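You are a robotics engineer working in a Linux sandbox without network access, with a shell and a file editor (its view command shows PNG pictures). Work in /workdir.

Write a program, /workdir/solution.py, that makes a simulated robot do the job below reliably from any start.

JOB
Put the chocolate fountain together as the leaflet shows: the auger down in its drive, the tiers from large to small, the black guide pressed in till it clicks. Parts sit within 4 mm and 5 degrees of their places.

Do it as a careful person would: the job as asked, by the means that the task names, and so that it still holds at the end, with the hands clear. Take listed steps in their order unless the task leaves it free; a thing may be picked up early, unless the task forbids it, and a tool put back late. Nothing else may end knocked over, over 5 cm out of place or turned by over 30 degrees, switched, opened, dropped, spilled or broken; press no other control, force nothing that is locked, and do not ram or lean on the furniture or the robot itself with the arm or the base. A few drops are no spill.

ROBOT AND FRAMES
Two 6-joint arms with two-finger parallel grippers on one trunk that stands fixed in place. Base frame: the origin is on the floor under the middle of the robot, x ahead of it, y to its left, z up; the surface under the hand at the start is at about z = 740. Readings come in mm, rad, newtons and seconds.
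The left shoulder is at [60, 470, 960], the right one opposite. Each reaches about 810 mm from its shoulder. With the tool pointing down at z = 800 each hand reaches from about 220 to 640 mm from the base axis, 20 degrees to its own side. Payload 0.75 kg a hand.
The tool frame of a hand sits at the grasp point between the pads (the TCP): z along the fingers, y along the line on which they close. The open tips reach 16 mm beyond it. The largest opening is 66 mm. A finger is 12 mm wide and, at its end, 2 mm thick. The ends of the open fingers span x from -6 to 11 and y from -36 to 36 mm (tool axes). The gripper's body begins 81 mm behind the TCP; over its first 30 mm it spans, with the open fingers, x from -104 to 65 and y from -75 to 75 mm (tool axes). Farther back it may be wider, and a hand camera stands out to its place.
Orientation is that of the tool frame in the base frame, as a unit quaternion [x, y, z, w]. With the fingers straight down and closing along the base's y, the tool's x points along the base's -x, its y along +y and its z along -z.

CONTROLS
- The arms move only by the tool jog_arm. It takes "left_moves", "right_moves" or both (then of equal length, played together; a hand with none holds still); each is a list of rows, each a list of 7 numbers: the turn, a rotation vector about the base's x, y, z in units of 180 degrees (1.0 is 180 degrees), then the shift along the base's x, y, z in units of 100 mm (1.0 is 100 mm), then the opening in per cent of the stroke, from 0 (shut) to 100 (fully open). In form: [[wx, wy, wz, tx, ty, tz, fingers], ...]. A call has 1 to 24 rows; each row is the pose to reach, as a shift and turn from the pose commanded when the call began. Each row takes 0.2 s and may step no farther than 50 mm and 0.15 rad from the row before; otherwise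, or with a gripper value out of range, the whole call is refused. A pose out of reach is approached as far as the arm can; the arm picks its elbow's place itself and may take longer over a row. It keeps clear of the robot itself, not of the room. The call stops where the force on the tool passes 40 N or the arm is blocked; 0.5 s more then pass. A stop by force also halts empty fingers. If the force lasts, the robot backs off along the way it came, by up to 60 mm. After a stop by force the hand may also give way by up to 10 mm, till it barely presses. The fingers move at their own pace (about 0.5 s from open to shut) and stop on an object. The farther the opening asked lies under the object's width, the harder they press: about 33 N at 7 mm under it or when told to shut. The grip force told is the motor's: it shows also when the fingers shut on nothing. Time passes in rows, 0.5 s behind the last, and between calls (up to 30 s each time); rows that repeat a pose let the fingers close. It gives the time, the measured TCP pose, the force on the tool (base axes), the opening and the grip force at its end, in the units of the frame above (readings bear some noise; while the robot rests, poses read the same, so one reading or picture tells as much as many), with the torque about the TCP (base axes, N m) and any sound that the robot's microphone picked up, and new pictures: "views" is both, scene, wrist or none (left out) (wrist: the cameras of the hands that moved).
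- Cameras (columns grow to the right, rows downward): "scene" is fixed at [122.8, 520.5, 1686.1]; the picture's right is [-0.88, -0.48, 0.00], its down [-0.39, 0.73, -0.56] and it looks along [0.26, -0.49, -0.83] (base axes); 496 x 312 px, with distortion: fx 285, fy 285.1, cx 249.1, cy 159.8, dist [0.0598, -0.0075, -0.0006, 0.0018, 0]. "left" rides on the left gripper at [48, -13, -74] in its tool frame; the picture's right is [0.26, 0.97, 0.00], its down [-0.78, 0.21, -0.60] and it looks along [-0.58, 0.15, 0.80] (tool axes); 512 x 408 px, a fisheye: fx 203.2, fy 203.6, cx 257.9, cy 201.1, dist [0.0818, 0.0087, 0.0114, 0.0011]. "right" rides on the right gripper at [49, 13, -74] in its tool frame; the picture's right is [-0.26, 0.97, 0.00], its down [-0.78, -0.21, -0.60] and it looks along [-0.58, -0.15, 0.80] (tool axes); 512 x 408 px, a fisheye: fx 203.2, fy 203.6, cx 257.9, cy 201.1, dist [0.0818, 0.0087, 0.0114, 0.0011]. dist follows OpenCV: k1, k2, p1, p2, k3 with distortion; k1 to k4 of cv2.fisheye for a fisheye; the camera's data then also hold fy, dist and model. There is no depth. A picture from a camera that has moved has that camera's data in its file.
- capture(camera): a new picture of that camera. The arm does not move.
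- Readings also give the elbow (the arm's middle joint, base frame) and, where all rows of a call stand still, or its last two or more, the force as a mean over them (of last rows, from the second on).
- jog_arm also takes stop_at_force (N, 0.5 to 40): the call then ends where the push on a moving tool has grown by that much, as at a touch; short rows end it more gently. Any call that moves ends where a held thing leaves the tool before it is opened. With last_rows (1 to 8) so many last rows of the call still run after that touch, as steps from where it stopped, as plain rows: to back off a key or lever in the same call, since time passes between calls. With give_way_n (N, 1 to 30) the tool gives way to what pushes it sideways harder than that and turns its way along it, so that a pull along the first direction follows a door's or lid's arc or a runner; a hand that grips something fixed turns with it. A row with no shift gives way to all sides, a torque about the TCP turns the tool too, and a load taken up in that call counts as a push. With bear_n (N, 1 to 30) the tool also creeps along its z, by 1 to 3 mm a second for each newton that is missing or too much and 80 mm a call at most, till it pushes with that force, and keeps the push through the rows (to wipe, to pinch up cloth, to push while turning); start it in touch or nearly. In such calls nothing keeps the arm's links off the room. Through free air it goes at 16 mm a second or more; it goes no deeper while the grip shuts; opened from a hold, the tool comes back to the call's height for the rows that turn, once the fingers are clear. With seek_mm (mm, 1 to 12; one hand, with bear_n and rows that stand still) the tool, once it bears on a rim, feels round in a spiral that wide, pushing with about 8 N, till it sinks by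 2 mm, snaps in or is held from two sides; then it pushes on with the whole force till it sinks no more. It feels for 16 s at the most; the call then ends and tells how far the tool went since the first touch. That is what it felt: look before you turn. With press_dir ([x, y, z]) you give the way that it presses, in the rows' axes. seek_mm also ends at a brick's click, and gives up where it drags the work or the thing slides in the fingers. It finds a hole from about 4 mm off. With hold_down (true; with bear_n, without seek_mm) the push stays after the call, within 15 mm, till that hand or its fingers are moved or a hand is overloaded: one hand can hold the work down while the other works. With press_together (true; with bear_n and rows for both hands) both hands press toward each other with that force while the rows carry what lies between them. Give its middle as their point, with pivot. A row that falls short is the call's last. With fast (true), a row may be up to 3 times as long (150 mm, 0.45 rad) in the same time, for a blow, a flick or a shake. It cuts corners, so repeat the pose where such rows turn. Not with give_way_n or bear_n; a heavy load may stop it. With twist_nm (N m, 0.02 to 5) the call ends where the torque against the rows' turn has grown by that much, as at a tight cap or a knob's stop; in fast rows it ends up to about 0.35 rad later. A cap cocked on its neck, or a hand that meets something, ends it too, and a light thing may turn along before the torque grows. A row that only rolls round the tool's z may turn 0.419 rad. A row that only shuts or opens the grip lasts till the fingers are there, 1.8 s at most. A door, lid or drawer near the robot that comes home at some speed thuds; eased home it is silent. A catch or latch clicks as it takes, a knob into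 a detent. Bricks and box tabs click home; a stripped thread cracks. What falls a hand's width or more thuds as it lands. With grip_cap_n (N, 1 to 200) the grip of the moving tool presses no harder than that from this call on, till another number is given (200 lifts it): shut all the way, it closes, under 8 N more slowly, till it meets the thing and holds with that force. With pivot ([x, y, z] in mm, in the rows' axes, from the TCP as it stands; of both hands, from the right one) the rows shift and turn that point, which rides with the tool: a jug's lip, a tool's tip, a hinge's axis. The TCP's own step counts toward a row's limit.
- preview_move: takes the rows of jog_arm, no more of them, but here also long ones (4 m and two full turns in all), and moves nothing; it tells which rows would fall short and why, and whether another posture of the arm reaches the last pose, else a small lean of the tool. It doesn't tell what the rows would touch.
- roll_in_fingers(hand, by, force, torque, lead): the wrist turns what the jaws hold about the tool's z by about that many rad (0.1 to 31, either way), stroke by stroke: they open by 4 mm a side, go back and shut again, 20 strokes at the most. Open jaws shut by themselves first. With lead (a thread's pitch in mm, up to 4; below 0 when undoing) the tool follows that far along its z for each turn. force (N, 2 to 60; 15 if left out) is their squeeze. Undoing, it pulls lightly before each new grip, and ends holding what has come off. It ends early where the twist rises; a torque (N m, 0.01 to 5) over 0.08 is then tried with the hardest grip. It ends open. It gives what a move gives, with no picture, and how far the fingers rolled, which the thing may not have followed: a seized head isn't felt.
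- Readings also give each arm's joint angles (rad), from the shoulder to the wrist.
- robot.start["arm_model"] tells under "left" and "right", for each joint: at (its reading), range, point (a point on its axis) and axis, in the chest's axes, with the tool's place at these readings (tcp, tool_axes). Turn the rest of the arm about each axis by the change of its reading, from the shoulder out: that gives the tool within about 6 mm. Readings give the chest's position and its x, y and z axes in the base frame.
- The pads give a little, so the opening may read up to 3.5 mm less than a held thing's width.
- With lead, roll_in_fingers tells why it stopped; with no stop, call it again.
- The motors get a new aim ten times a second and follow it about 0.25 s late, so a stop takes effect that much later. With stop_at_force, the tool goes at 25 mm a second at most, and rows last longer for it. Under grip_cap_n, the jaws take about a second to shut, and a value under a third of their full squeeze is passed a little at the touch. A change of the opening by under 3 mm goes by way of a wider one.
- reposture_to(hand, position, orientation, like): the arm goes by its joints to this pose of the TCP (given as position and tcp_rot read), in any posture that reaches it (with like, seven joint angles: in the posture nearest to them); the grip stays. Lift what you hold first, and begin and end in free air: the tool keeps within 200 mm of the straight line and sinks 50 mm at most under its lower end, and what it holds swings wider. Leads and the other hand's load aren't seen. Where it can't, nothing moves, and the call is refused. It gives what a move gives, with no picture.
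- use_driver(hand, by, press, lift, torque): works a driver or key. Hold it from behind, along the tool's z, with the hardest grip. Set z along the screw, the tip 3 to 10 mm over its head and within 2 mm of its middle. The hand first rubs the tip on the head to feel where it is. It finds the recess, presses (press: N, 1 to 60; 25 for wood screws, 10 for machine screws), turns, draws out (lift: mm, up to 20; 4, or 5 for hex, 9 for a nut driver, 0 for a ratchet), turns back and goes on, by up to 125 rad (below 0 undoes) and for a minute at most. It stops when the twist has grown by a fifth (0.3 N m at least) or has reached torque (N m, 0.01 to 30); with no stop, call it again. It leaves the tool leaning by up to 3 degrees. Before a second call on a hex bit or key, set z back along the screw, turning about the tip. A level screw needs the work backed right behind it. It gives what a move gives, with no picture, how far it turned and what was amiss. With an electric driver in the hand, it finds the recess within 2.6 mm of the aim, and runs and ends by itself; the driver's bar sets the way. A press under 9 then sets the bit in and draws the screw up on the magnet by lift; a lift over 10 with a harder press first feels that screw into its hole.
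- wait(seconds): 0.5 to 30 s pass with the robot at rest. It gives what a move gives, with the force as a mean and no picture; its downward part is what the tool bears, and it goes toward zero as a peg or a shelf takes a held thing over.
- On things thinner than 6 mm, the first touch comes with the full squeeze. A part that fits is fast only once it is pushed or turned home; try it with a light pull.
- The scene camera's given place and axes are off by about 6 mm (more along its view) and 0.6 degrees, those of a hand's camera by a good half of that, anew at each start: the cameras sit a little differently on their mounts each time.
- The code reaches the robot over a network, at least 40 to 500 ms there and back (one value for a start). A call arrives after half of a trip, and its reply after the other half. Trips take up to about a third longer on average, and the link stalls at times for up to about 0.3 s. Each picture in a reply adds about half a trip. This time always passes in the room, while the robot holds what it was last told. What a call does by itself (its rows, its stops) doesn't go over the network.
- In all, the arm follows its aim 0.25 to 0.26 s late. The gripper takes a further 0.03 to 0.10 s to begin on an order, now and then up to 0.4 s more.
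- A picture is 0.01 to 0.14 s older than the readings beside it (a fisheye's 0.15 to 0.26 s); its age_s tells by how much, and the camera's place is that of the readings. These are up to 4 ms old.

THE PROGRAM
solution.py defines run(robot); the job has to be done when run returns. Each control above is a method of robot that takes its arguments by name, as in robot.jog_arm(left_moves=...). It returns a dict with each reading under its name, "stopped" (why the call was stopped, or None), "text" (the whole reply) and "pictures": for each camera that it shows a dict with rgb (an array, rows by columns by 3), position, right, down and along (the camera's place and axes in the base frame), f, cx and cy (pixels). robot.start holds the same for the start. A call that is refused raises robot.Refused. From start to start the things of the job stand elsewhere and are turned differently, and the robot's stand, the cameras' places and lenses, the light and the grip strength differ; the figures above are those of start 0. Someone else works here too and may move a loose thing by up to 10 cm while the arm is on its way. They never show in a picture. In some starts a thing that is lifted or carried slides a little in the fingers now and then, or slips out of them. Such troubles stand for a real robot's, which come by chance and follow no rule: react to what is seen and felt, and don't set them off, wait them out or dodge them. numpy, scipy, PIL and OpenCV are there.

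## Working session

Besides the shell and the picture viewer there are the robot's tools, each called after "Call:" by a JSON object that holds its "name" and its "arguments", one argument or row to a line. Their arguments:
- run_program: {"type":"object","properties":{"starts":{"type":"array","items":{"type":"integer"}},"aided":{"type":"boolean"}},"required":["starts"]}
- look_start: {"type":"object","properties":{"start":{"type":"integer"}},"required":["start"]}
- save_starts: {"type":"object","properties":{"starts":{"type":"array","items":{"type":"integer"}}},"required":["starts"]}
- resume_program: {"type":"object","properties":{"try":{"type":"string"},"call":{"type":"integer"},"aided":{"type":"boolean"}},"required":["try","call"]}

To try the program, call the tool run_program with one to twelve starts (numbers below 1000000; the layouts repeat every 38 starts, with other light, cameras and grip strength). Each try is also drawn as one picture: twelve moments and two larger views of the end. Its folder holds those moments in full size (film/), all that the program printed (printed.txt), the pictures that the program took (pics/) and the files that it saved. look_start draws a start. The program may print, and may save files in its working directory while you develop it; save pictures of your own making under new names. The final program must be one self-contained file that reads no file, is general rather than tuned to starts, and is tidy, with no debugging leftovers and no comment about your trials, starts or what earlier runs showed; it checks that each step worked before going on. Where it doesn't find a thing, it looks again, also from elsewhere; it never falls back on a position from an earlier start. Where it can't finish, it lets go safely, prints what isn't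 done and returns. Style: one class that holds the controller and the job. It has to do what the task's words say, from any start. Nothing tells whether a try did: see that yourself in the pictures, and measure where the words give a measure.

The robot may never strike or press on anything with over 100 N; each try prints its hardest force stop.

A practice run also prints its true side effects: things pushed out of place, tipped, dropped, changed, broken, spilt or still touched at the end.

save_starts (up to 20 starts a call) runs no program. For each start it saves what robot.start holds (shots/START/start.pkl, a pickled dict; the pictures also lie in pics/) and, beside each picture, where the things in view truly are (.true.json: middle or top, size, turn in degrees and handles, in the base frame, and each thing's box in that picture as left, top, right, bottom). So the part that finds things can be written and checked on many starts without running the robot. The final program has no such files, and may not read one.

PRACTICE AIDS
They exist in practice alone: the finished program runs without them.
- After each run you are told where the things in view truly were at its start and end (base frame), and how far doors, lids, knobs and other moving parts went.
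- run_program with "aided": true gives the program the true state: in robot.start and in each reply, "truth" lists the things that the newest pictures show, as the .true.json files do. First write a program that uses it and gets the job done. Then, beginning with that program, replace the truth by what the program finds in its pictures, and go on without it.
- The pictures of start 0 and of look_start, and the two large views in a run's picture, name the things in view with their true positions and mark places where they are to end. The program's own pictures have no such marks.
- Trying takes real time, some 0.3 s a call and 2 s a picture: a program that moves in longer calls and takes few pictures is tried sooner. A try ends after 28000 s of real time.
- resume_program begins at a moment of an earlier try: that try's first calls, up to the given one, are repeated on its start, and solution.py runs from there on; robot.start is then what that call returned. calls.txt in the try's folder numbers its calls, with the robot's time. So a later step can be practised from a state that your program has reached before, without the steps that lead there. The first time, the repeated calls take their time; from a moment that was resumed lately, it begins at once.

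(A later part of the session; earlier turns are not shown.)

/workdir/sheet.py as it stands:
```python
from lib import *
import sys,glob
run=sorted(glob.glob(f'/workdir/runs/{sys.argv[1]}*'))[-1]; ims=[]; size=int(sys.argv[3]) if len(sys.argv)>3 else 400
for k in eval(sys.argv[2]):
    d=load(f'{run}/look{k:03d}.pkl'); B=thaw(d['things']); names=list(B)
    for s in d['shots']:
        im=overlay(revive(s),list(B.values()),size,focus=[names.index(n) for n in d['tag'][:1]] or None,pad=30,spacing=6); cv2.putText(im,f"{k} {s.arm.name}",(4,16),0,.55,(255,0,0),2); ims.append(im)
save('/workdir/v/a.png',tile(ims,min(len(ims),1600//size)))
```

Call:
{"name": "run_program", "arguments": {
  "starts": [16,17,18,19,21,22,23,24,25,26,27,4],
  "aided": true
}}

```text
start 16: the program ran to its end; ended at 1031 s after 576 calls; force stops 0; side effects: none; picture: runs/026_start16/film.png
truly, at the start (base frame, mm): fountain base middle [589.0, -73.0, 802.0], turned 176.0 degrees; fountain basin middle [582.0, 232.0, 773.0], turned 177.0 degrees; fountain column middle [652.0, -299.0, 846.0], turned 39.0 degrees; fountain auger middle [573.0, -316.0, 861.0], turned -88.0 degrees; large tier middle [400.0, -374.0, 775.0], turned 71.0 degrees; middle tier middle [419.0, -158.0, 772.0], turned -88.0 degrees; small tier middle [413.0, 139.0, 771.0], turned -17.0 degrees; fountain crown middle [385.0, 289.0, 768.0], turned -172.0 degrees; auger guide middle [395.0, 30.0, 771.0], turned 24.0 degrees; walnut serving board middle [490.0, -4.0, 747.0], turned -88.0 degrees; auger holder middle [573.0, -316.0, 776.0], turned -88.0 degrees
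truly, at the end (base frame, mm): fountain base middle [589.0, -73.0, 802.0], turned 176.0 degrees; fountain basin middle [588.0, -78.0, 848.0], turned -171.0 degrees; fountain column middle [588.0, -77.0, 924.0], turned 56.0 degrees; fountain auger middle [371.0, -255.0, 765.0], turned -89.0 degrees; large tier middle [400.0, -374.0, 775.0], turned 71.0 degrees; middle tier middle [419.0, -158.0, 772.0], turned -88.0 degrees; small tier middle [413.0, 139.0, 771.0], turned -17.0 degrees; fountain crown middle [385.0, 289.0, 768.0], turned -172.0 degrees; auger guide middle [395.0, 30.0, 771.0], turned 24.0 degrees; auger holder middle [573.0, -316.0, 776.0], turned -88.0 degrees
auger: the auger is not where it was expected
auger: the auger is not where it was expected
auger: the auger is not where it was expected
auger: the fingers closed to 0 mm on the auger
auger: the auger is not where it was expected
auger: the auger is not where it was expected
auger: the auger is not where it was expected
Not fitted: auger, large, middle, small, crown, guide

start 17: the program ran to its end; ended at 1072 s after 589 calls; force stops 0; side effects: none; picture: runs/026_start17/film.png
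truly, at the start (base frame, mm): fountain base middle [570.0, 57.0, 802.0], turned -95.0 degrees; fountain basin middle [545.0, 398.0, 773.0], turned 58.0 degrees; fountain column middle [622.0, -103.0, 846.0], turned 170.0 degrees; fountain auger middle [539.0, -158.0, 861.0], turned -90.0 degrees; large tier middle [383.0, -188.0, 775.0], turned 94.0 degrees; middle tier middle [394.0, -31.0, 772.0], turned -101.0 degrees; small tier middle [328.0, 275.0, 771.0], turned 154.0 degrees; fountain crown middle [355.0, 472.0, 768.0], turned 139.0 degrees; auger guide middle [576.0, 208.0, 771.0], turned -110.0 degrees; auger holder middle [539.0, -158.0, 776.0], turned -90.0 degrees; walnut serving board middle [462.0, 157.0, 747.0], turned -90.0 degrees
truly, at the end (base frame, mm): fountain base middle [570.0, 57.0, 802.0], turned -95.0 degrees; fountain basin middle [576.0, 57.0, 848.0], turned 5.0 degrees; fountain column middle [576.0, 57.0, 924.0], turned -142.0 degrees; large tier middle [577.0, 57.0, 903.0], turned -148.0 degrees; middle tier middle [576.0, 56.0, 945.0], turned -89.0 degrees; small tier middle [576.0, 57.0, 984.0], turned -151.0 degrees; fountain crown middle [577.0, 57.0, 1019.0], turned 20.0 degrees; auger guide middle [577.0, 53.0, 1031.0], turned -92.0 degrees
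crown: the left arm was stopped: stopped in row 10 (left hand): the held thing left the tool; the commanded pose is now the measured one
The fountain is assembled and its guide has clicked.

start 18: the program ran to its end; ended at 898 s after 519 calls; force stops 0; side effects: none; picture: runs/026_start18/film.png
truly, at the start (base frame, mm): fountain base middle [593.0, 51.0, 802.0], turned -72.0 degrees; fountain basin middle [538.0, 312.0, 773.0], turned 2.0 degrees; fountain column middle [595.0, -121.0, 846.0], turned 4.0 degrees; fountain auger middle [548.0, -205.0, 861.0], turned -90.0 degrees; large tier middle [388.0, -215.0, 775.0], turned -155.0 degrees; middle tier middle [381.0, -18.0, 772.0], turned -58.0 degrees; small tier middle [332.0, 253.0, 771.0], turned -110.0 degrees; fountain crown middle [365.0, 414.0, 768.0], turned 76.0 degrees; auger guide middle [384.0, 94.0, 771.0], turned 147.0 degrees; auger holder middle [548.0, -205.0, 776.0], turned -90.0 degrees; walnut serving board middle [473.0, 110.0, 747.0], turned -90.0 degrees
truly, at the end (base frame, mm): fountain base middle [593.0, 51.0, 802.0], turned -72.0 degrees; fountain basin middle [599.0, 53.0, 848.0], turned -45.0 degrees; fountain column middle [599.0, 53.0, 924.0], turned 35.0 degrees; large tier middle [599.0, 52.0, 903.0], turned -115.0 degrees; middle tier middle [599.0, 52.0, 945.0], turned -49.0 degrees; small tier middle [598.0, 53.0, 984.0], turned -25.0 degrees; fountain crown middle [599.0, 52.0, 1019.0], turned 125.0 degrees; auger guide middle [595.0, 51.0, 1031.0], turned -159.0 degrees
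The fountain is assembled and its guide has clicked.

start 19: the program ran to its end; ended at 949 s after 550 calls; force stops 0; side effects: none; picture: runs/026_start19/film.png
truly, at the start (base frame, mm): fountain base middle [525.0, 72.0, 802.0], turned -88.0 degrees; fountain basin middle [488.0, 286.0, 773.0], turned -88.0 degrees; fountain column middle [613.0, -48.0, 846.0], turned 88.0 degrees; fountain auger middle [531.0, -243.0, 861.0], turned -88.0 degrees; large tier middle [332.0, -244.0, 775.0], turned 177.0 degrees; middle tier middle [316.0, -56.0, 772.0], turned -132.0 degrees; small tier middle [336.0, 195.0, 771.0], turned -88.0 degrees; fountain crown middle [353.0, 95.0, 768.0], turned 55.0 degrees; auger guide middle [279.0, 102.0, 771.0], turned -135.0 degrees; walnut serving board middle [445.0, 69.0, 747.0], turned -88.0 degrees; auger holder middle [531.0, -243.0, 776.0], turned -88.0 degrees
truly, at the end (base frame, mm): fountain base middle [525.0, 72.0, 802.0], turned -88.0 degrees; fountain basin middle [531.0, 72.0, 848.0], turned -87.0 degrees; fountain column middle [531.0, 71.0, 924.0], turned 104.0 degrees; fountain auger middle [440.0, -318.0, 765.0], turned 90.0 degrees; large tier middle [332.0, -244.0, 775.0], turned 177.0 degrees; middle tier middle [316.0, -56.0, 772.0], turned -132.0 degrees; small tier middle [336.0, 195.0, 771.0], turned -88.0 degrees; fountain crown middle [353.0, 95.0, 768.0], turned 55.0 degrees; auger guide middle [279.0, 102.0, 771.0], turned -135.0 degrees; auger holder middle [531.0, -243.0, 776.0], turned -88.0 degrees
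auger: row 12 steps farther than a row can; nothing moved
auger: row 12 steps farther than a row can; nothing moved
auger: row 12 steps farther than a row can; nothing moved
auger: row 12 steps farther than a row can; nothing moved
auger: row 12 steps farther than a row can; nothing moved
auger: row 12 steps farther than a row can; nothing moved
auger: row 12 steps farther than a row can; nothing moved
while clearing the right hand: the auger is not where it was expected
Not fitted: auger, large, middle, small, crown, guide

start 21: the program ran to its end; ended at 872 s after 451 calls; force stops 0; side effects: none; picture: runs/026_start21/film.png
truly, at the start (base frame, mm): fountain base middle [589.0, 10.0, 802.0], turned 19.0 degrees; fountain basin middle [558.0, 277.0, 773.0], turned 149.0 degrees; fountain column middle [601.0, -348.0, 846.0], turned -42.0 degrees; fountain auger middle [565.0, -271.0, 861.0], turned -89.0 degrees; large tier middle [420.0, -273.0, 775.0], turned -89.0 degrees; middle tier middle [413.0, -110.0, 772.0], turned -89.0 degrees; small tier middle [339.0, 147.0, 771.0], turned -95.0 degrees; fountain crown middle [431.0, 88.0, 768.0], turned 91.0 degrees; auger guide middle [319.0, 4.0, 771.0], turned 27.0 degrees; walnut serving board middle [487.0, 43.0, 747.0], turned -89.0 degrees; auger holder middle [565.0, -271.0, 776.0], turned -89.0 degrees
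truly, at the end (base frame, mm): fountain base middle [589.0, 10.0, 802.0], turned 19.0 degrees; fountain basin middle [587.0, 15.0, 848.0], turned 100.0 degrees; fountain column middle [587.0, 15.0, 924.0], turned -38.0 degrees; large tier middle [586.0, 15.0, 903.0], turned -33.0 degrees; middle tier middle [587.0, 15.0, 945.0], turned -71.0 degrees; small tier middle [587.0, 15.0, 984.0], turned -25.0 degrees; fountain crown middle [587.0, 15.0, 1019.0], turned 132.0 degrees; auger guide middle [588.0, 19.0, 1031.0], turned 84.0 degrees; auger holder middle [565.0, -271.0, 776.0], turned -89.0 degrees
The fountain is assembled and its guide has clicked.

start 22: the program ran to its end; ended at 1099 s after 521 calls; force stops 0; side effects: none; picture: runs/026_start22/film.png
truly, at the start (base frame, mm): fountain base middle [575.0, 109.0, 802.0], turned -177.0 degrees; fountain basin middle [561.0, 345.0, 773.0], turned -69.0 degrees; fountain column middle [551.0, -30.0, 846.0], turned -141.0 degrees; fountain auger middle [533.0, -192.0, 861.0], turned -90.0 degrees; large tier middle [381.0, -248.0, 775.0], turned -113.0 degrees; middle tier middle [347.0, -16.0, 772.0], turned -30.0 degrees; small tier middle [316.0, 231.0, 771.0], turned -44.0 degrees; fountain crown middle [294.0, 396.0, 768.0], turned 38.0 degrees; auger guide middle [297.0, 105.0, 771.0], turned -67.0 degrees; auger holder middle [533.0, -192.0, 776.0], turned -90.0 degrees; walnut serving board middle [459.0, 124.0, 747.0], turned -90.0 degrees
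truly, at the end (base frame, mm): fountain base middle [575.0, 109.0, 802.0], turned -177.0 degrees; fountain basin middle [575.0, 104.0, 848.0], turned -110.0 degrees; fountain column middle [575.0, 103.0, 924.0], turned -138.0 degrees; large tier middle [575.0, 103.0, 903.0], turned -59.0 degrees; middle tier middle [576.0, 103.0, 945.0], turned 3.0 degrees; small tier middle [575.0, 103.0, 984.0], turned 34.0 degrees; fountain crown middle [575.0, 103.0, 1019.0], turned -63.0 degrees; auger guide middle [579.0, 104.0, 1031.0], turned 10.0 degrees
basin: the left arm was stopped: stopped in row 11 (left hand): the held thing left the tool; the commanded pose is now the measured one
The fountain is assembled and its guide has clicked.

start 23: the program ran to its end; ended at 1159 s after 592 calls; force stops 0; side effects: none; picture: runs/026_start23/film.png
truly, at the start (base frame, mm): fountain base middle [528.0, 53.0, 802.0], turned -109.0 degrees; fountain basin middle [510.0, 299.0, 773.0], turned -21.0 degrees; fountain column middle [574.0, -160.0, 846.0], turned 0.0 degrees; fountain auger middle [496.0, -258.0, 861.0], turned -90.0 degrees; large tier middle [326.0, -274.0, 775.0], turned 22.0 degrees; middle tier middle [314.0, -83.0, 772.0], turned 151.0 degrees; small tier middle [296.0, 184.0, 771.0], turned 119.0 degrees; fountain crown middle [297.0, 367.0, 768.0], turned 129.0 degrees; auger guide middle [360.0, 64.0, 771.0], turned -31.0 degrees; walnut serving board middle [419.0, 56.0, 747.0], turned -90.0 degrees; auger holder middle [496.0, -258.0, 776.0], turned -90.0 degrees
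truly, at the end (base frame, mm): fountain base middle [528.0, 53.0, 802.0], turned -109.0 degrees; fountain basin middle [533.0, 52.0, 848.0], turned -30.0 degrees; fountain column middle [533.0, 52.0, 924.0], turned 32.0 degrees; large tier middle [533.0, 52.0, 903.0], turned 88.0 degrees; middle tier middle [534.0, 51.0, 945.0], turned 167.0 degrees; small tier middle [533.0, 52.0, 984.0], turned -171.0 degrees; fountain crown middle [533.0, 52.0, 1019.0], turned -170.0 degrees; auger guide middle [534.0, 48.0, 1031.0], turned -76.0 degrees; auger holder middle [496.0, -258.0, 776.0], turned -90.0 degrees
auger: row 4 steps farther than a row can; nothing moved
auger: the right arm was stopped: stopped in row 11 (right hand): the arm was blocked; the commanded pose is now the measured one
large: the large is not where it was expected
The fountain is assembled and its guide has clicked.

start 24: the program ran to its end; ended at 890 s after 511 calls; force stops 0; side effects: none; picture: runs/026_start24/film.png
truly, at the start (base frame, mm): fountain base middle [554.0, 95.0, 802.0], turned -89.0 degrees; fountain basin middle [530.0, 354.0, 773.0], turned 68.0 degrees; fountain column middle [597.0, -53.0, 846.0], turned -9.0 degrees; fountain auger middle [557.0, -220.0, 861.0], turned -89.0 degrees; large tier middle [408.0, -312.0, 775.0], turned -101.0 degrees; middle tier middle [370.0, -120.0, 772.0], turned 67.0 degrees; small tier middle [318.0, 298.0, 771.0], turned -62.0 degrees; fountain crown middle [346.0, 423.0, 768.0], turned -113.0 degrees; auger guide middle [361.0, 42.0, 771.0], turned -93.0 degrees; auger holder middle [557.0, -220.0, 776.0], turned -89.0 degrees; walnut serving board middle [474.0, 93.0, 747.0], turned -89.0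 degrees
truly, at the end (base frame, mm): fountain base middle [554.0, 95.0, 802.0], turned -89.0 degrees; fountain basin middle [559.0, 95.0, 848.0], turned 55.0 degrees; fountain column middle [559.0, 94.0, 924.0], turned -32.0 degrees; large tier middle [560.0, 95.0, 903.0], turned -107.0 degrees; middle tier middle [559.0, 94.0, 945.0], turned 98.0 degrees; small tier middle [559.0, 94.0, 984.0], turned -152.0 degrees; fountain crown middle [560.0, 94.0, 1019.0], turned -69.0 degrees; auger guide middle [558.0, 91.0, 1031.0], turned -116.0 degrees
The fountain is assembled and its guide has clicked.

start 25: the program ran to its end; ended at 1165 s after 633 calls; force stops 0; side effects: none; picture: runs/026_start25/film.png
truly, at the start (base frame, mm): fountain base middle [524.0, 47.0, 802.0], turned -99.0 degrees; fountain basin middle [537.0, 287.0, 773.0], turned 3.0 degrees; fountain column middle [583.0, -157.0, 846.0], turned -120.0 degrees; fountain auger middle [509.0, -241.0, 861.0], turned -90.0 degrees; large tier middle [347.0, -298.0, 775.0], turned 1.0 degrees; middle tier middle [324.0, -54.0, 772.0], turned -30.0 degrees; small tier middle [304.0, 153.0, 771.0], turned 131.0 degrees; fountain crown middle [289.0, 370.0, 768.0], turned 8.0 degrees; auger guide middle [500.0, -85.0, 771.0], turned -115.0 degrees; auger holder middle [509.0, -241.0, 776.0], turned -90.0 degrees; walnut serving board middle [433.0, 74.0, 747.0], turned -90.0 degrees
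truly, at the end (base frame, mm): fountain base middle [524.0, 47.0, 802.0], turned -99.0 degrees; fountain basin middle [530.0, 47.0, 848.0], turned -5.0 degrees; fountain column middle [529.0, 47.0, 924.0], turned -76.0 degrees; large tier middle [530.0, 48.0, 903.0], turned -54.0 degrees; middle tier middle [529.0, 47.0, 945.0], turned -16.0 degrees; small tier middle [529.0, 48.0, 984.0], turned -161.0 degrees; fountain crown middle [529.0, 47.0, 1019.0], turned 70.0 degrees; auger guide middle [528.0, 43.0, 1031.0], turned -105.0 degrees; auger holder middle [509.0, -241.0, 776.0], turned -90.0 degrees
auger: row 4 steps farther than a row can; nothing moved
small: the left arm was stopped: stopped in row 10 (left hand): the held thing left the tool; the commanded pose is now the measured one
The fountain is assembled and its guide has clicked.

start 26: the program ran to its end; ended at 941 s after 505 calls; force stops 0; side effects: none; picture: runs/026_start26/film.png
truly, at the start (base frame, mm): fountain base middle [596.0, 220.0, 802.0], turned -98.0 degrees; fountain basin middle [529.0, 509.0, 773.0], turned -7.0 degrees; fountain column middle [579.0, 29.0, 846.0], turned -3.0 degrees; fountain auger middle [553.0, -117.0, 861.0], turned -89.0 degrees; large tier middle [381.0, -215.0, 774.0], turned 150.0 degrees; middle tier middle [342.0, 69.0, 772.0], turned 151.0 degrees; small tier middle [361.0, 324.0, 771.0], turned -89.0 degrees; fountain crown middle [305.0, 475.0, 768.0], turned 12.0 degrees; auger guide middle [415.0, 221.0, 771.0], turned 90.0 degrees; auger holder middle [553.0, -117.0, 776.0], turned -89.0 degrees; walnut serving board middle [470.0, 196.0, 747.0], turned -89.0 degrees
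truly, at the end (base frame, mm): fountain base middle [596.0, 219.0, 802.0], turned -98.0 degrees; fountain basin middle [601.0, 218.0, 848.0], turned -17.0 degrees; fountain column middle [601.0, 218.0, 924.0], turned 40.0 degrees; large tier middle [601.0, 217.0, 903.0], turned 170.0 degrees; middle tier middle [601.0, 217.0, 945.0], turned -159.0 degrees; small tier middle [601.0, 217.0, 984.0], turned -38.0 degrees; fountain crown middle [602.0, 218.0, 1019.0], turned -73.0 degrees; auger guide middle [604.0, 221.0, 1031.0], turned 50.0 degrees
basin: the basin is not where it was expected
The fountain is assembled and its guide has clicked.

start 27: the program ran to its end; ended at 1034 s after 507 calls; force stops 0; side effects: none; picture: runs/026_start27/film.png
truly, at the start (base frame, mm): fountain base middle [552.0, -5.0, 802.0], turned 119.0 degrees; fountain basin middle [529.0, 232.0, 773.0], turned -89.0 degrees; fountain column middle [593.0, -201.0, 846.0], turned 85.0 degrees; fountain auger middle [566.0, -297.0, 861.0], turned -89.0 degrees; large tier middle [428.0, -392.0, 775.0], turned -104.0 degrees; middle tier middle [371.0, -133.0, 772.0], turned 0.0 degrees; small tier middle [369.0, 109.0, 771.0], turned -96.0 degrees; fountain crown middle [316.0, 237.0, 768.0], turned 65.0 degrees; auger guide middle [366.0, 28.0, 771.0], turned -57.0 degrees; walnut serving board middle [484.0, 16.0, 747.0], turned -89.0 degrees; auger holder middle [566.0, -297.0, 776.0], turned -89.0 degrees
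truly, at the end (base frame, mm): fountain base middle [552.0, -5.0, 802.0], turned 119.0 degrees; fountain basin middle [548.0, -7.0, 848.0], turned -76.0 degrees; fountain column middle [548.0, -7.0, 924.0], turned 120.0 degrees; large tier middle [548.0, -6.0, 903.0], turned -127.0 degrees; middle tier middle [548.0, -7.0, 945.0], turned -46.0 degrees; small tier middle [548.0, -7.0, 984.0], turned -37.0 degrees; fountain crown middle [548.0, -7.0, 1019.0], turned 146.0 degrees; auger guide middle [551.0, -8.0, 1031.0], turned -13.0 degrees; auger holder middle [566.0, -297.0, 776.0], turned -89.0 degrees
auger: row 14 steps farther than a row can; nothing moved
The fountain is assembled and its guide has clicked.

start 4: the program ran to its end; ended at 449 s after 247 calls; force stops 0; side effects: none; picture: runs/026_start4/film.png
truly, at the start (base frame, mm): fountain base middle [517.0, 103.0, 802.0], turned -90.0 degrees; fountain basin middle [489.0, 417.0, 773.0], turned -139.0 degrees; fountain column middle [608.0, -52.0, 846.0], turned 167.0 degrees; fountain auger middle [510.0, -212.0, 861.0], turned -90.0 degrees; large tier middle [353.0, -225.0, 775.0], turned 169.0 degrees; middle tier middle [359.0, -64.0, 772.0], turned 2.0 degrees; small tier middle [339.0, 97.0, 771.0], turned -83.0 degrees; fountain crown middle [291.0, 436.0, 768.0], turned 74.0 degrees; auger guide middle [543.0, -13.0, 771.0], turned -18.0 degrees; walnut serving board middle [438.0, 104.0, 747.0], turned -90.0 degrees; auger holder middle [510.0, -212.0, 776.0], turned -90.0 degrees
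truly, at the end (base frame, mm): fountain base middle [518.0, 103.0, 802.0], turned -90.0 degrees; fountain basin middle [523.0, 104.0, 848.0], turned -152.0 degrees; fountain column middle [523.0, 104.0, 924.0], turned -177.0 degrees; fountain auger middle [523.0, 103.0, 940.0], turned 32.0 degrees; large tier middle [354.0, -297.0, 775.0], turned 163.0 degrees; middle tier middle [359.0, -64.0, 772.0], turned 2.0 degrees; small tier middle [339.0, 97.0, 771.0], turned -83.0 degrees; fountain crown middle [291.0, 436.0, 768.0], turned 74.0 degrees; auger guide middle [543.0, -13.0, 771.0], turned -18.0 degrees; auger holder middle [511.0, -211.0, 776.0], turned -90.0 degrees
large: no place to bring the large to
large: no place to bring the large to
large: no place to bring the large to
large: no place to bring the large to
large: no place to bring the large to
large: no place to bring the large to
large: no place to bring the large to
Not fitted: large, middle, small, crown, guide
```

```bash
cd /workdir && python summ.py 026; grep -h INSPECT runs/026_*/log.txt | awk '{print}' | sort -k2,2 | cut -c1-70 | column -c 200 | head -60
```

```text
4 S1 L bas829 | R col832 | R L aug837~2 | R 
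    !large no place to bring the large to
    
    !large no place to bring the large to
    
    !large no place to bring the large to
    
    !large no place to bring the large to
    
    !large no place to bring the large to
    
    !large no place to bring the large to
    
    !large no place to bring the large to
    
    !large FAILED
    ['wall 360 cpu 41']
16 S1 L bas829 | R col832 | R 
    !auger the auger is not where it was expected
    
    !auger the auger is not where it was expected
    
    !auger the auger is not where it was expected
    L R 
    !auger the fingers closed to 0 mm on the auger
    R 
    !auger the auger is not where it was expected
    L R 
    !auger the auger is not where it was expected
    
    !auger the auger is not where it was expected
    
    !auger FAILED
    ['wall 217 cpu 26']
17 S1 L bas829 | R col832 | R L aug837~2 | R L lar883 | L mid927 | L sma967 | L 
    !crown the left arm was stopped: the held thing left the tool
    S2 L cro1005 | L <snap> gui1014 | ['wall 900 cpu 75']
18 S1 L bas829 | R col832 | R L aug837~4 | R L lar883 | L mid927 | L sma967 | L cro1005 | L <snap> gui1014 | ['wall 794 cpu 62']
19 S1 L bas829 | R col832 | R 
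    !auger FAILED
    ['wall 225 cpu 27']
21 S1 L bas829 | R col832 | R aug837~2 | R lar883~1 | L mid927 | L sma967 | L cro1005 | L <snap> gui1014~2 | ['wall 771 cpu 57']
22 S1 L 
    !basin the left arm was stopped: the held thing left the tool
    S2 L bas829 | L col832 | R L aug837~2 | R L lar883 | L mid927 | L sma967 | L cro1005 | L <snap> gui1014 | ['wall 877 cpu 79']
23 S1 L bas829 | R col832 | R 
    !auger (recover) the right arm was stopped: the arm was blocked
    aug837~2 | R 
    !large the large is not where it was expected
    S2 R lar883~2 | L mid927 | L sma967 | L cro1005 | L <snap> gui1014 | ['wall 969 cpu 68']
24 S1 basi14 L bas829 | L col832 | R L aug837~2 | R L lar883 | L mid927 | L sma967 | L cro1005 | L <snap> gui1014 | ['wall 787 cpu 67']
25 S1 L bas829 | R col832 | R aug837~9 | R lar883~1 | L mid927 | L 
    !small the left arm was stopped: the held thing left the tool
    S2 L sma967~2 | L cro1005 | R <snap> gui1014 | ['wall 1035 cpu 73']
26 S1 L 
    !basin the basin is not where it was expected
    S2 L bas829 | L col832 | L aug837~3 | R L lar883 | L mid927 | L sma967~3 | L cro1005 | L <snap> gui1014 | ['wall 807 cpu 70']
27 S1 L bas829 | R col832 | R aug837~6 | R lar883 | R mid927 | L sma967 | L cro1005 | L <snap> gui1014 | ['wall 879 cpu 59']bash: column: command not found
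```

```bash
cd /workdir && ls runs/026_start19 | head -30 | tr '\n' ' '; grep -n -i -m3 "refus\|farther" runs/026_start19/calls.txt | cut -c1-1500; tail -32 runs/026_start19/log.txt | cut -c1-200
```

```text
calls.txt film film.png log.txt look000.pkl look001.pkl look002.pkl look003.pkl look004.pkl look005.pkl look006.pkl look007.pkl look008.pkl look009.pkl look010.pkl look011.pkl look012.pkl look013.pkl look014.pkl look015.pkl look016.pkl look017.pkl look018.pkl look019.pkl look020.pkl look021.pkl look022.pkl look023.pkl look024.pkl look025.pkl   look 57 auger 0.59/268 d[-1.2 -1.4  0.4] tilt[ 0.5 -0. ]
fit #482  auger right width 4.6
  watch True [-94.2  81.4  83.8]
  look 58 auger 0.63/472 d[ 0.2 -1.8 -1.4] tilt[-0.5  1.1] column 0.79/245 d[ 0.2 -0.4 -0. ] tilt[0. 0.]
thread #487  180
    -> 6 [  0.6   1.2 191.9] F [ 1.9  2.3 -0.7] w 4.6
  look 59 auger 0.65/518 d[0.3 0.4 0.2] tilt[-0.1  0.1] column 0.81/240 d[-0. -0. -0.] tilt[0. 0.]
    -> 6 [  0.5   0.9 176.1] F [4.9 5.  0.6] w 4.6
    -> 4 [  1.3   0.8 173.1] F [3.5 2.7 0.5] w 4.6
thread #502  162.5
  look 60 auger 0.63/561 d[ 1.2 -0.1  0.4] tilt[-0.4  0.7] column 0.80/239 d[ 0.  0. -0.] tilt[0. 0.]
    -> 6 [ -0.1   0.3 156.7] F [ 0.1  0.6 -2. ] w 4.6
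thread #509  13
    -> 6 [  0.5   1.3 145.6] F [1.1 2.1 0. ] w 4.6
    -> 6 [  0.5  -0.3 129.9] F [-3.4 -3.5 -1.6] w 4.6
    -> 6 [  0.4   0.6 115.4] F [ 0.4  0.6 -0.8] w 4.6
    -> 6 [  0.7  -0.1 101. ] F [-2.6 -3.  -1. ] w 4.6
    -> 6 [ 1.4  1.4 88.3] F [1.3 1.5 0.6] w 4.6
    -> 6 [ 0.5  0.4 76.3] F [-1.9 -1.6  0.8] w 4.6
    -> 6 [-0.5 -0.6 62. ] F [-0.3 -0.4  0. ] w 4.6
    -> 6 [ 0.3  1.  49.2] F [ 0.9  0.7 -0.2] w 4.6
    -> 6 [ 1.4  0.8 35.9] F [-1.1 -1.  -1. ] w 4.6
    -> 6 [-1.2  0.1 24.6] F [0.8 1.1 0.2] w 4.6
  look 61 auger 0.78/96 d[-0.1  0.9  0.8] tilt[ 0.4 -0.1] column 0.71/349 d[ 0.2 -0.1 -0. ] tilt[0. 0.]
    -> 6 [-1.2  0.8 13.5] F [-3.9 -3.7  1.7] w 4.6
    -> 14 [-2.5 -0.2 13.2] F [-1.3 -1.5  1.5] w 4.6
TROUBLE auger FAILED
mark fail 535
    -> 21 [ -2.7   0.4 199.6] F [2.5 1.7 0.2] w 4.6
  look 62 auger 0.74/271 d[-2.2 -2.3  3.7] tilt[57.3  1. ]
let_go #542  auger 4.6
  look 63 auger 0.32/301 d[3.9 1.9 0. ] tilt[57.3  0. ]
```

```bash
cd /workdir && sed -n '/SEATED column/,$p' runs/026_start16/log.txt | grep -v '^    ->' | cut -c1-190 | head -70; grep -h INSPECT runs/026_*/log.txt | sort -k2,2 | awk '{$1=""; printf "%s;", $0} NR%3==0{print ""}' | sed 's/ \+/ /g'
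```

```text
SEATED column {'centre': [590.0, -79.0, 924.0], 'tilt': 0, 'foot_top_z': [832.0, 1017.0], 'yaw': 34.0}
mark column 111
wall 217 cpu 26
pick #111  auger right pitch 80 az -44 at [ 569.5 -325.4  758. ]
  look 22 auger 0.61/148 d[ 0.9 -3.  -0. ] tilt[ 0. -0.]
  look 23 auger 0.60/143 d[ 1.  -0.3  0. ] tilt[ 0. -0.]
  look 24 auger 0.69/134 d[-9.7 11.1  3.1] tilt[ 2.  -3.4]
fit #127  auger right width 4.1
  watch True [-46.5 142.3  62.7]
  look 25 auger 0.55/343 d[-2.   1.5 -0.8] tilt[ 0.2 -0.3] column 0.77/245 d[ 0.1  0.7 -0. ] tilt[0. 0.]
thread #133  180
  look 26 auger 0.50/363 d[-3.6  2.1  1.4] tilt[ 0.4 -0.5] column 0.77/240 d[ 0.   0.3 -0. ] tilt[0. 0.]
  look 27 auger 0.49/363 d[ 5.  -2.6  4.3] tilt[-1.8  0.2] column 0.73/243 d[ 0.1  0.2 -0. ] tilt[0. 0.]
  look 28 auger 0.53/362 d[-4.   4.7  1.9] tilt[ 0.5 -0.8] column 0.73/237 d[-0.3 -0.5 -0. ] tilt[0. 0.]
  look 29 auger 0.51/369 d[ 5.9 -3.  -1. ] tilt[-2.6  0.3] column 0.73/243 d[ 0.2  0.1 -0. ] tilt[0. 0.]
  look 30 auger 0.52/376 d[ 3.6 -1.8 -0.1] tilt[-1.9 -0.3] column 0.74/242 d[ 0.   0.1 -0. ] tilt[0. 0.]
  look 31 auger 0.53/379 d[ 5.  -0.2 -0. ] tilt[-2.1 -0.8] column 0.74/241 d[-0.1 -0.1 -0. ] tilt[0. 0.]
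  look 32 auger 0.49/360 d[-2.9  0.6  1.8] tilt[-0.4 -0.8] column 0.73/241 d[ 0.3  0.2 -0. ] tilt[0. 0.]
  look 33 auger 0.47/360 d[-4.1 -0.2 -0.2] tilt[ 0.2 -0.5] column 0.73/242 d[-0.1 -0.1 -0. ] tilt[0. 0.]
  look 34 auger 0.42/347 d[-3.3 -0.6  2.2] tilt[ 0.  -0.5] column 0.76/243 d[-0.3  0.2 -0. ] tilt[0. 0.]
thread #217  162.5
  look 35 auger 0.41/386 d[-6.   1.4  0.8] tilt[ 0.5 -0.5] column 0.73/238 d[ 1.  0. -0.] tilt[0. 0.]
  look 36 auger 0.39/386 d[-4.7  0.3 -1.2] tilt[ 1.  -0.7] column 0.68/237 d[ 0.9 -1.5  0. ] tilt[0. 0.]
  look 37 auger 0.34/392 d[ 0.9  1.5 -0.6] tilt[-1.   0.1] column 0.48/237 d[ 1.3 -0.9  0. ] tilt[0. 0.]
TROUBLE auger the auger is not where it was expected
recover auger 241
  look 38 auger 0.75/133 d[ 4.1 -0.3 -0.2] tilt[-1.5  0.4]
fit #245  auger right width 4.1
  watch True [-64.3 130.2  72.7]
  look 39 auger 0.28/446 d[-0.5  1.1  3.8] tilt[0.3 0.1] column 0.80/241 d[-3.   1.5 -0. ] tilt[0. 0.]
TROUBLE auger the auger is not where it was expected
recover auger 250
  look 40 auger 0.75/133 d[ 1.  -0.2 -0.2] tilt[0.  0.1]
fit #253  auger right width 4.1
  watch True [-54.4 125.8  46.9]
  look 41 auger 0.39/295 d[ 0.9  0.1 -0.3] tilt[ 0.1 -0.1] column 0.75/222 d[-0.4  0.5 -0. ] tilt[0. 0.]
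thread #258  180
  look 42 auger 0.37/320 d[-0.4  0.9 -0.4] tilt[-0.1  0. ] column 0.74/219 d[ 0.1  0.2 -0. ] tilt[0. 0.]
thread #271  162.5
  look 43 auger 0.38/349 d[ 0.8 -1.2 -0.8] tilt[0.4 0.4] column 0.77/221 d[-0.9  0.8 -0. ] tilt[0. 0.]
thread #285  13
  look 44 auger 0.30/81 d[ 3.6 -1.9 -4.1] tilt[-0.3 -0.2] column 0.29/354 d[-0.8 -2.2  0. ] tilt[0. 0.]
TROUBLE auger the auger is not where it was expected
recover auger 301
  look 45 auger 0.73/148 d[31.   5.7  2.4] tilt[-8.7 -1.7]
pass_on #305  right
  look 46 auger 0.72/148 d[ 3.3 -5.  -0.1] tilt[-0.3  0.9]
pick #308  auger left pitch 61 az -98 at [412.3  -5.3 958.4]
  look 47 auger 0.45/484 d[13.5 -3.7  3.7] tilt[-3.5  0.7]
  look 48 auger 0.40/584 d[-0.7 -1.1 -4. ] tilt[-3.5  1.3]
let_go #321  auger 3.8
  look 49 auger 0.55/496 d[-2.8 22.7 -1.1] tilt[-1.6 -3.3]
pass_on #325  left
  look 50 auger 0.57/494 d[ 0.6 -0.7  0.5] tilt[-0.4  0.9]
pick #328  auger right pitch 79 az 82 at [410.9  -2.1 959.9]
  look 51 auger 0.57/618 d[ 0.1 -3.5 -0.4] tilt[-0.7  3.1]
  look 52 auger 0.56/611 d[ 0.6 -0.4 -0.1] tilt[-1.   3.5]
TROUBLE auger the fingers closed to 0 mm on the auger
recover auger 346
  look 53 auger 0.65/509 d[ 1.1 -2.7  0.1] tilt[-1.7  4.9]
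pass_on #351  left
  look 54 auger 0.65/509 d[ 0.4  0.2 -0.3] tilt[ 0.2 -0.3]
pick #354  auger right pitch 80 az 90 at [409.3   3.1 896.9]
  look 55 auger 0.58/620 d[-0.2 -0.2  0.7] tilt[ 0.  -0.3]
  look 56 auger 0.57/628 d[ 0.3  0.2 -0.2] tilt[-0.  -0.1]
let_go #371  auger 15.9
  look 57 auger 0.31/142 d[-12.7  13.2  -2. ] tilt[ 3.5 -3.4]
TROUBLE auger the auger is not where it was expected
recover auger 375
  look 58 auger 0.63/154 d[11.8 52.6 11.4] tilt[  0.2 -17.3]
 auger True [ 0. -0.5 -0.6] tilt 0.4 sup 0.72/55; auger True [ 0.1 0.9 -0.7] tilt 0.6 sup 0.84/54; auger True [ 0.1 -0.1 0. ] tilt 0.1 sup 0.84/53;
 auger True [ 0.1 -0.5 0.8] tilt 0.3 sup 0.81/54; auger True [ 0.5 -0.2 -0.5] tilt 0.5 sup 0.76/58; auger True [-0.2 -0.2 -0.2] tilt 0.3 sup 0.82/54;
 auger True [-0.5 0.4 0. ] tilt 0.3 sup 0.76/56; auger True [-1.1 0.2 0.2] tilt 0.8 sup 0.67/56; auger True [-1.2 -0.5 0.3] tilt 0.8 sup 0.65/58;
 auger True [0.4 0.4 0.1] tilt 0.3 sup 0.71/58; basin True [ 0.2 -0.5 -0.4] tilt 0.8 sup 0.54/688; basin True [ 0.5 1.1 -1.3] tilt 1.1 sup 0.58/631;
 basin True [ 0.6 -0. -0.2] tilt 0.6 sup 0.68/747; basin True [ 0.7 -2.8 0.4] tilt 0.8 sup 0.73/744; basin True [ 0.8 -0.8 -0.8] tilt 0.8 sup 0.61/654;
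 basin True [ 1.5 -2. 0.6] tilt 0.6 sup 0.63/690; basin True [ 3. 0.2 -0.2] tilt 0.3 sup 0.69/636; basin True [-0.3 -0.4 -0.2] tilt 0.7 sup 0.60/640;
 basin True [-0.4 -0.1 -0.5] tilt 0.5 sup 0.70/708; basin True [-0.4 -0.5 0.8] tilt 0.5 sup 0.71/711; basin True [-0.7 -0.8 -0.3] tilt 0.7 sup 0.63/676;
 basin True [0.4 0.1 0.5] tilt 0.5 sup 0.67/760; column True [ 0. -0.2 -1.4] tilt 0.1 sup 0.85/451; column True [ 0.1 0. -1.1] tilt 0.2 sup 0.82/459;
 column True [ 0.4 0. -1.1] tilt 0.1 sup 0.78/536; column True [ 0.4 -0.6 -1.1] tilt 0.1 sup 0.77/541; column True [ 0.5 0.4 -0.5] tilt 0.6 sup 0.79/485;
 column True [ 0.7 0.1 -1.2] tilt 0.1 sup 0.81/525; column True [-0. -0.3 -0.8] tilt 0.1 sup 0.78/549; column True [-0.1 0.2 -1. ] tilt 0.2 sup 0.76/521;
 column True [-0.1 0.5 -1.7] tilt 0.1 sup 0.77/437; column True [-0.4 0. -1.1] tilt 0.0 sup 0.80/520; column True [-0.5 -0.1 -0.8] tilt 0.2 sup 0.74/549;
 column True [-0.5 -0.7 -0.9] tilt 0.2 sup 0.78/499; crown True [ 0.2 -0.1 0.2] tilt 0.1 sup 0.71/469; crown True [ 0.5 -0.5 0.2] tilt 0.3 sup 0.75/498;
 crown True [-0.2 0.7 0.1] tilt 0.2 sup 0.78/439; crown True [-0.3 0.1 0.5] tilt 0.2 sup 0.79/475; crown True [-0.4 -0.4 0.3] tilt 0.4 sup 0.76/490;
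 crown True [-0.5 -0.1 0.2] tilt 0.2 sup 0.82/422; crown True [0.2 0.2 0.3] tilt 0.1 sup 0.75/485; crown True [0.5 0.6 0.3] tilt 0.2 sup 0.79/484;
 crown True [0.7 0.5 0.1] tilt 0.1 sup 0.83/440; guide True [ 0. -0.6 0.3] tilt 0.5 sup 0.76/124; guide True [ 0.2 -0.2 0.5] tilt 0.2 sup 0.76/98;
 guide True [ 0.4 -0.2 0.4] tilt 1.1 sup 0.77/121; guide True [-0. 0.2 0.2] tilt 0.7 sup 0.77/123; guide True [-0. 0.2 0.4] tilt 0.9 sup 0.77/129;
 guide True [-0.2 0.1 0.1] tilt 0.7 sup 0.77/123; guide True [-0.2 -0. 0.1] tilt 0.4 sup 0.71/119; guide True [0.2 0.1 0.1] tilt 0.6 sup 0.74/123;
 guide True [0.4 0.1 0.2] tilt 1.4 sup 0.74/127; large True [ 0.2 -0.6 0.9] tilt 0.2 sup 0.69/463; large True [ 0.5 -0.3 0.4] tilt 0.7 sup 0.69/472;
 large True [-0.1 0.4 0.6] tilt 0.6 sup 0.74/465; large True [-0.2 0.6 0.7] tilt 0.4 sup 0.67/412; large True [-0.4 -0.2 0.6] tilt 0.5 sup 0.72/417;
 large True [-0.8 0.1 1.1] tilt 0.5 sup 0.71/483; large True [0.1 0.9 0.8] tilt 0.1 sup 0.77/431; large True [0.2 0.4 0.7] tilt 0.3 sup 0.74/470;
 large True [0.5 0.3 0.7] tilt 0.4 sup 0.71/407; middle True [ 0.1 -0.4 -0.2] tilt 0.3 sup 0.73/425; middle True [ 0.2 0.2 -0.3] tilt 0.4 sup 0.76/455;
 middle True [ 0.2 0.4 -0. ] tilt 0.3 sup 0.81/416; middle True [ 0.2 0.9 -0. ] tilt 0.0 sup 0.77/439; middle True [ 0.4 0.5 -0.3] tilt 0.1 sup 0.76/394;
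 middle True [ 0.6 0.6 -0.4] tilt 0.3 sup 0.72/433; middle True [-0. -0.2 -0.5] tilt 0.4 sup 0.64/466; middle True [-0.5 0.3 0.1] tilt 0.2 sup 0.78/424;
 middle True [0.4 0. 0. ] tilt 0.5 sup 0.75/416; small True [-0. -0.4 0.5] tilt 0.3 sup 0.71/344; small True [-0.2 0.4 0.9] tilt 0.1 sup 0.77/366;
 small True [-0.2 -0.3 0.5] tilt 0.2 sup 0.78/381; small True [-0.3 -0.1 0.8] tilt 0.3 sup 0.74/344; small True [-0.3 -0.3 0.8] tilt 0.3 sup 0.67/379;
 small True [-0.4 -0.2 0.8] tilt 0.4 sup 0.69/362; small True [0.2 0.1 0.7] tilt 0.4 sup 0.66/365; small True [0.3 0. 0.7] tilt 0.3 sup 0.77/360;
 small True [0.3 0.2 0.5] tilt 0.5 sup 0.79/376;
```

```bash
cd /workdir && sed -i 's/f"{k} {s.arm.name}"/f"{k} {s.arm and s.arm.name}"/' sheet.py && python sheet.py 026_start16 "[23,24,25,27,33,37,39]" 400; head -12 runs/026_start16/log.txt | cut -c1-250
```

```text
  look 0 board 0.69/451 d[ 6.  -8.4  0. ] tilt[0. 0.]
  look 1 board 0.68/590 d[-0.  0.  0.] tilt[0. 0.]
  look 2 board 0.60/553 d[-0. -0.  0.] tilt[0. 0.]
  look 3 board 0.68/1595 d[-10.1  -4.    0. ] tilt[0. 0.]
  look 4 board 0.70/1597 d[-0.5 -2.6  0. ] tilt[0. 0.]
  look 5 board 0.83/1279 d[-0.6 -1.   0. ] tilt[0. 0.] base 0.74/972 d[-2.8 -2.3  0. ] tilt[0. 0.]
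  look 6 board 0.84/1228 d[-0.3 -0.6  0. ] tilt[0. 0.] base 0.74/972 d[-0.5 -0.4  0. ] tilt[0. 0.]
  look 7 board 0.84/1226 d[-0.2 -0.   0. ] tilt[0. 0.] base 0.74/973 d[-0.2 -0.   0. ] tilt[0. 0.]
SURVEY 1 keyed True yaw -0.8 missing [] boar 8:0.84 base 9:0.71 basi 8:0.83 larg 8:0.70 hold 10:0.74 auge 10:0.59 colu 11:0.71 midd 6:0.65 smal 6:0.73 crow 7:0.82 guid 7:0.77
pick #23  basin left pitch 44 az -74 at [585.4 224.2 754. ]
  look 8 basin 0.64/326 d[-0.2 -0.6  0.2] tilt[-0.1  0.2]
  look 9 basin 0.60/345 d[-0.1 -0.4  0.1] tilt[-0.1  0.2]
```

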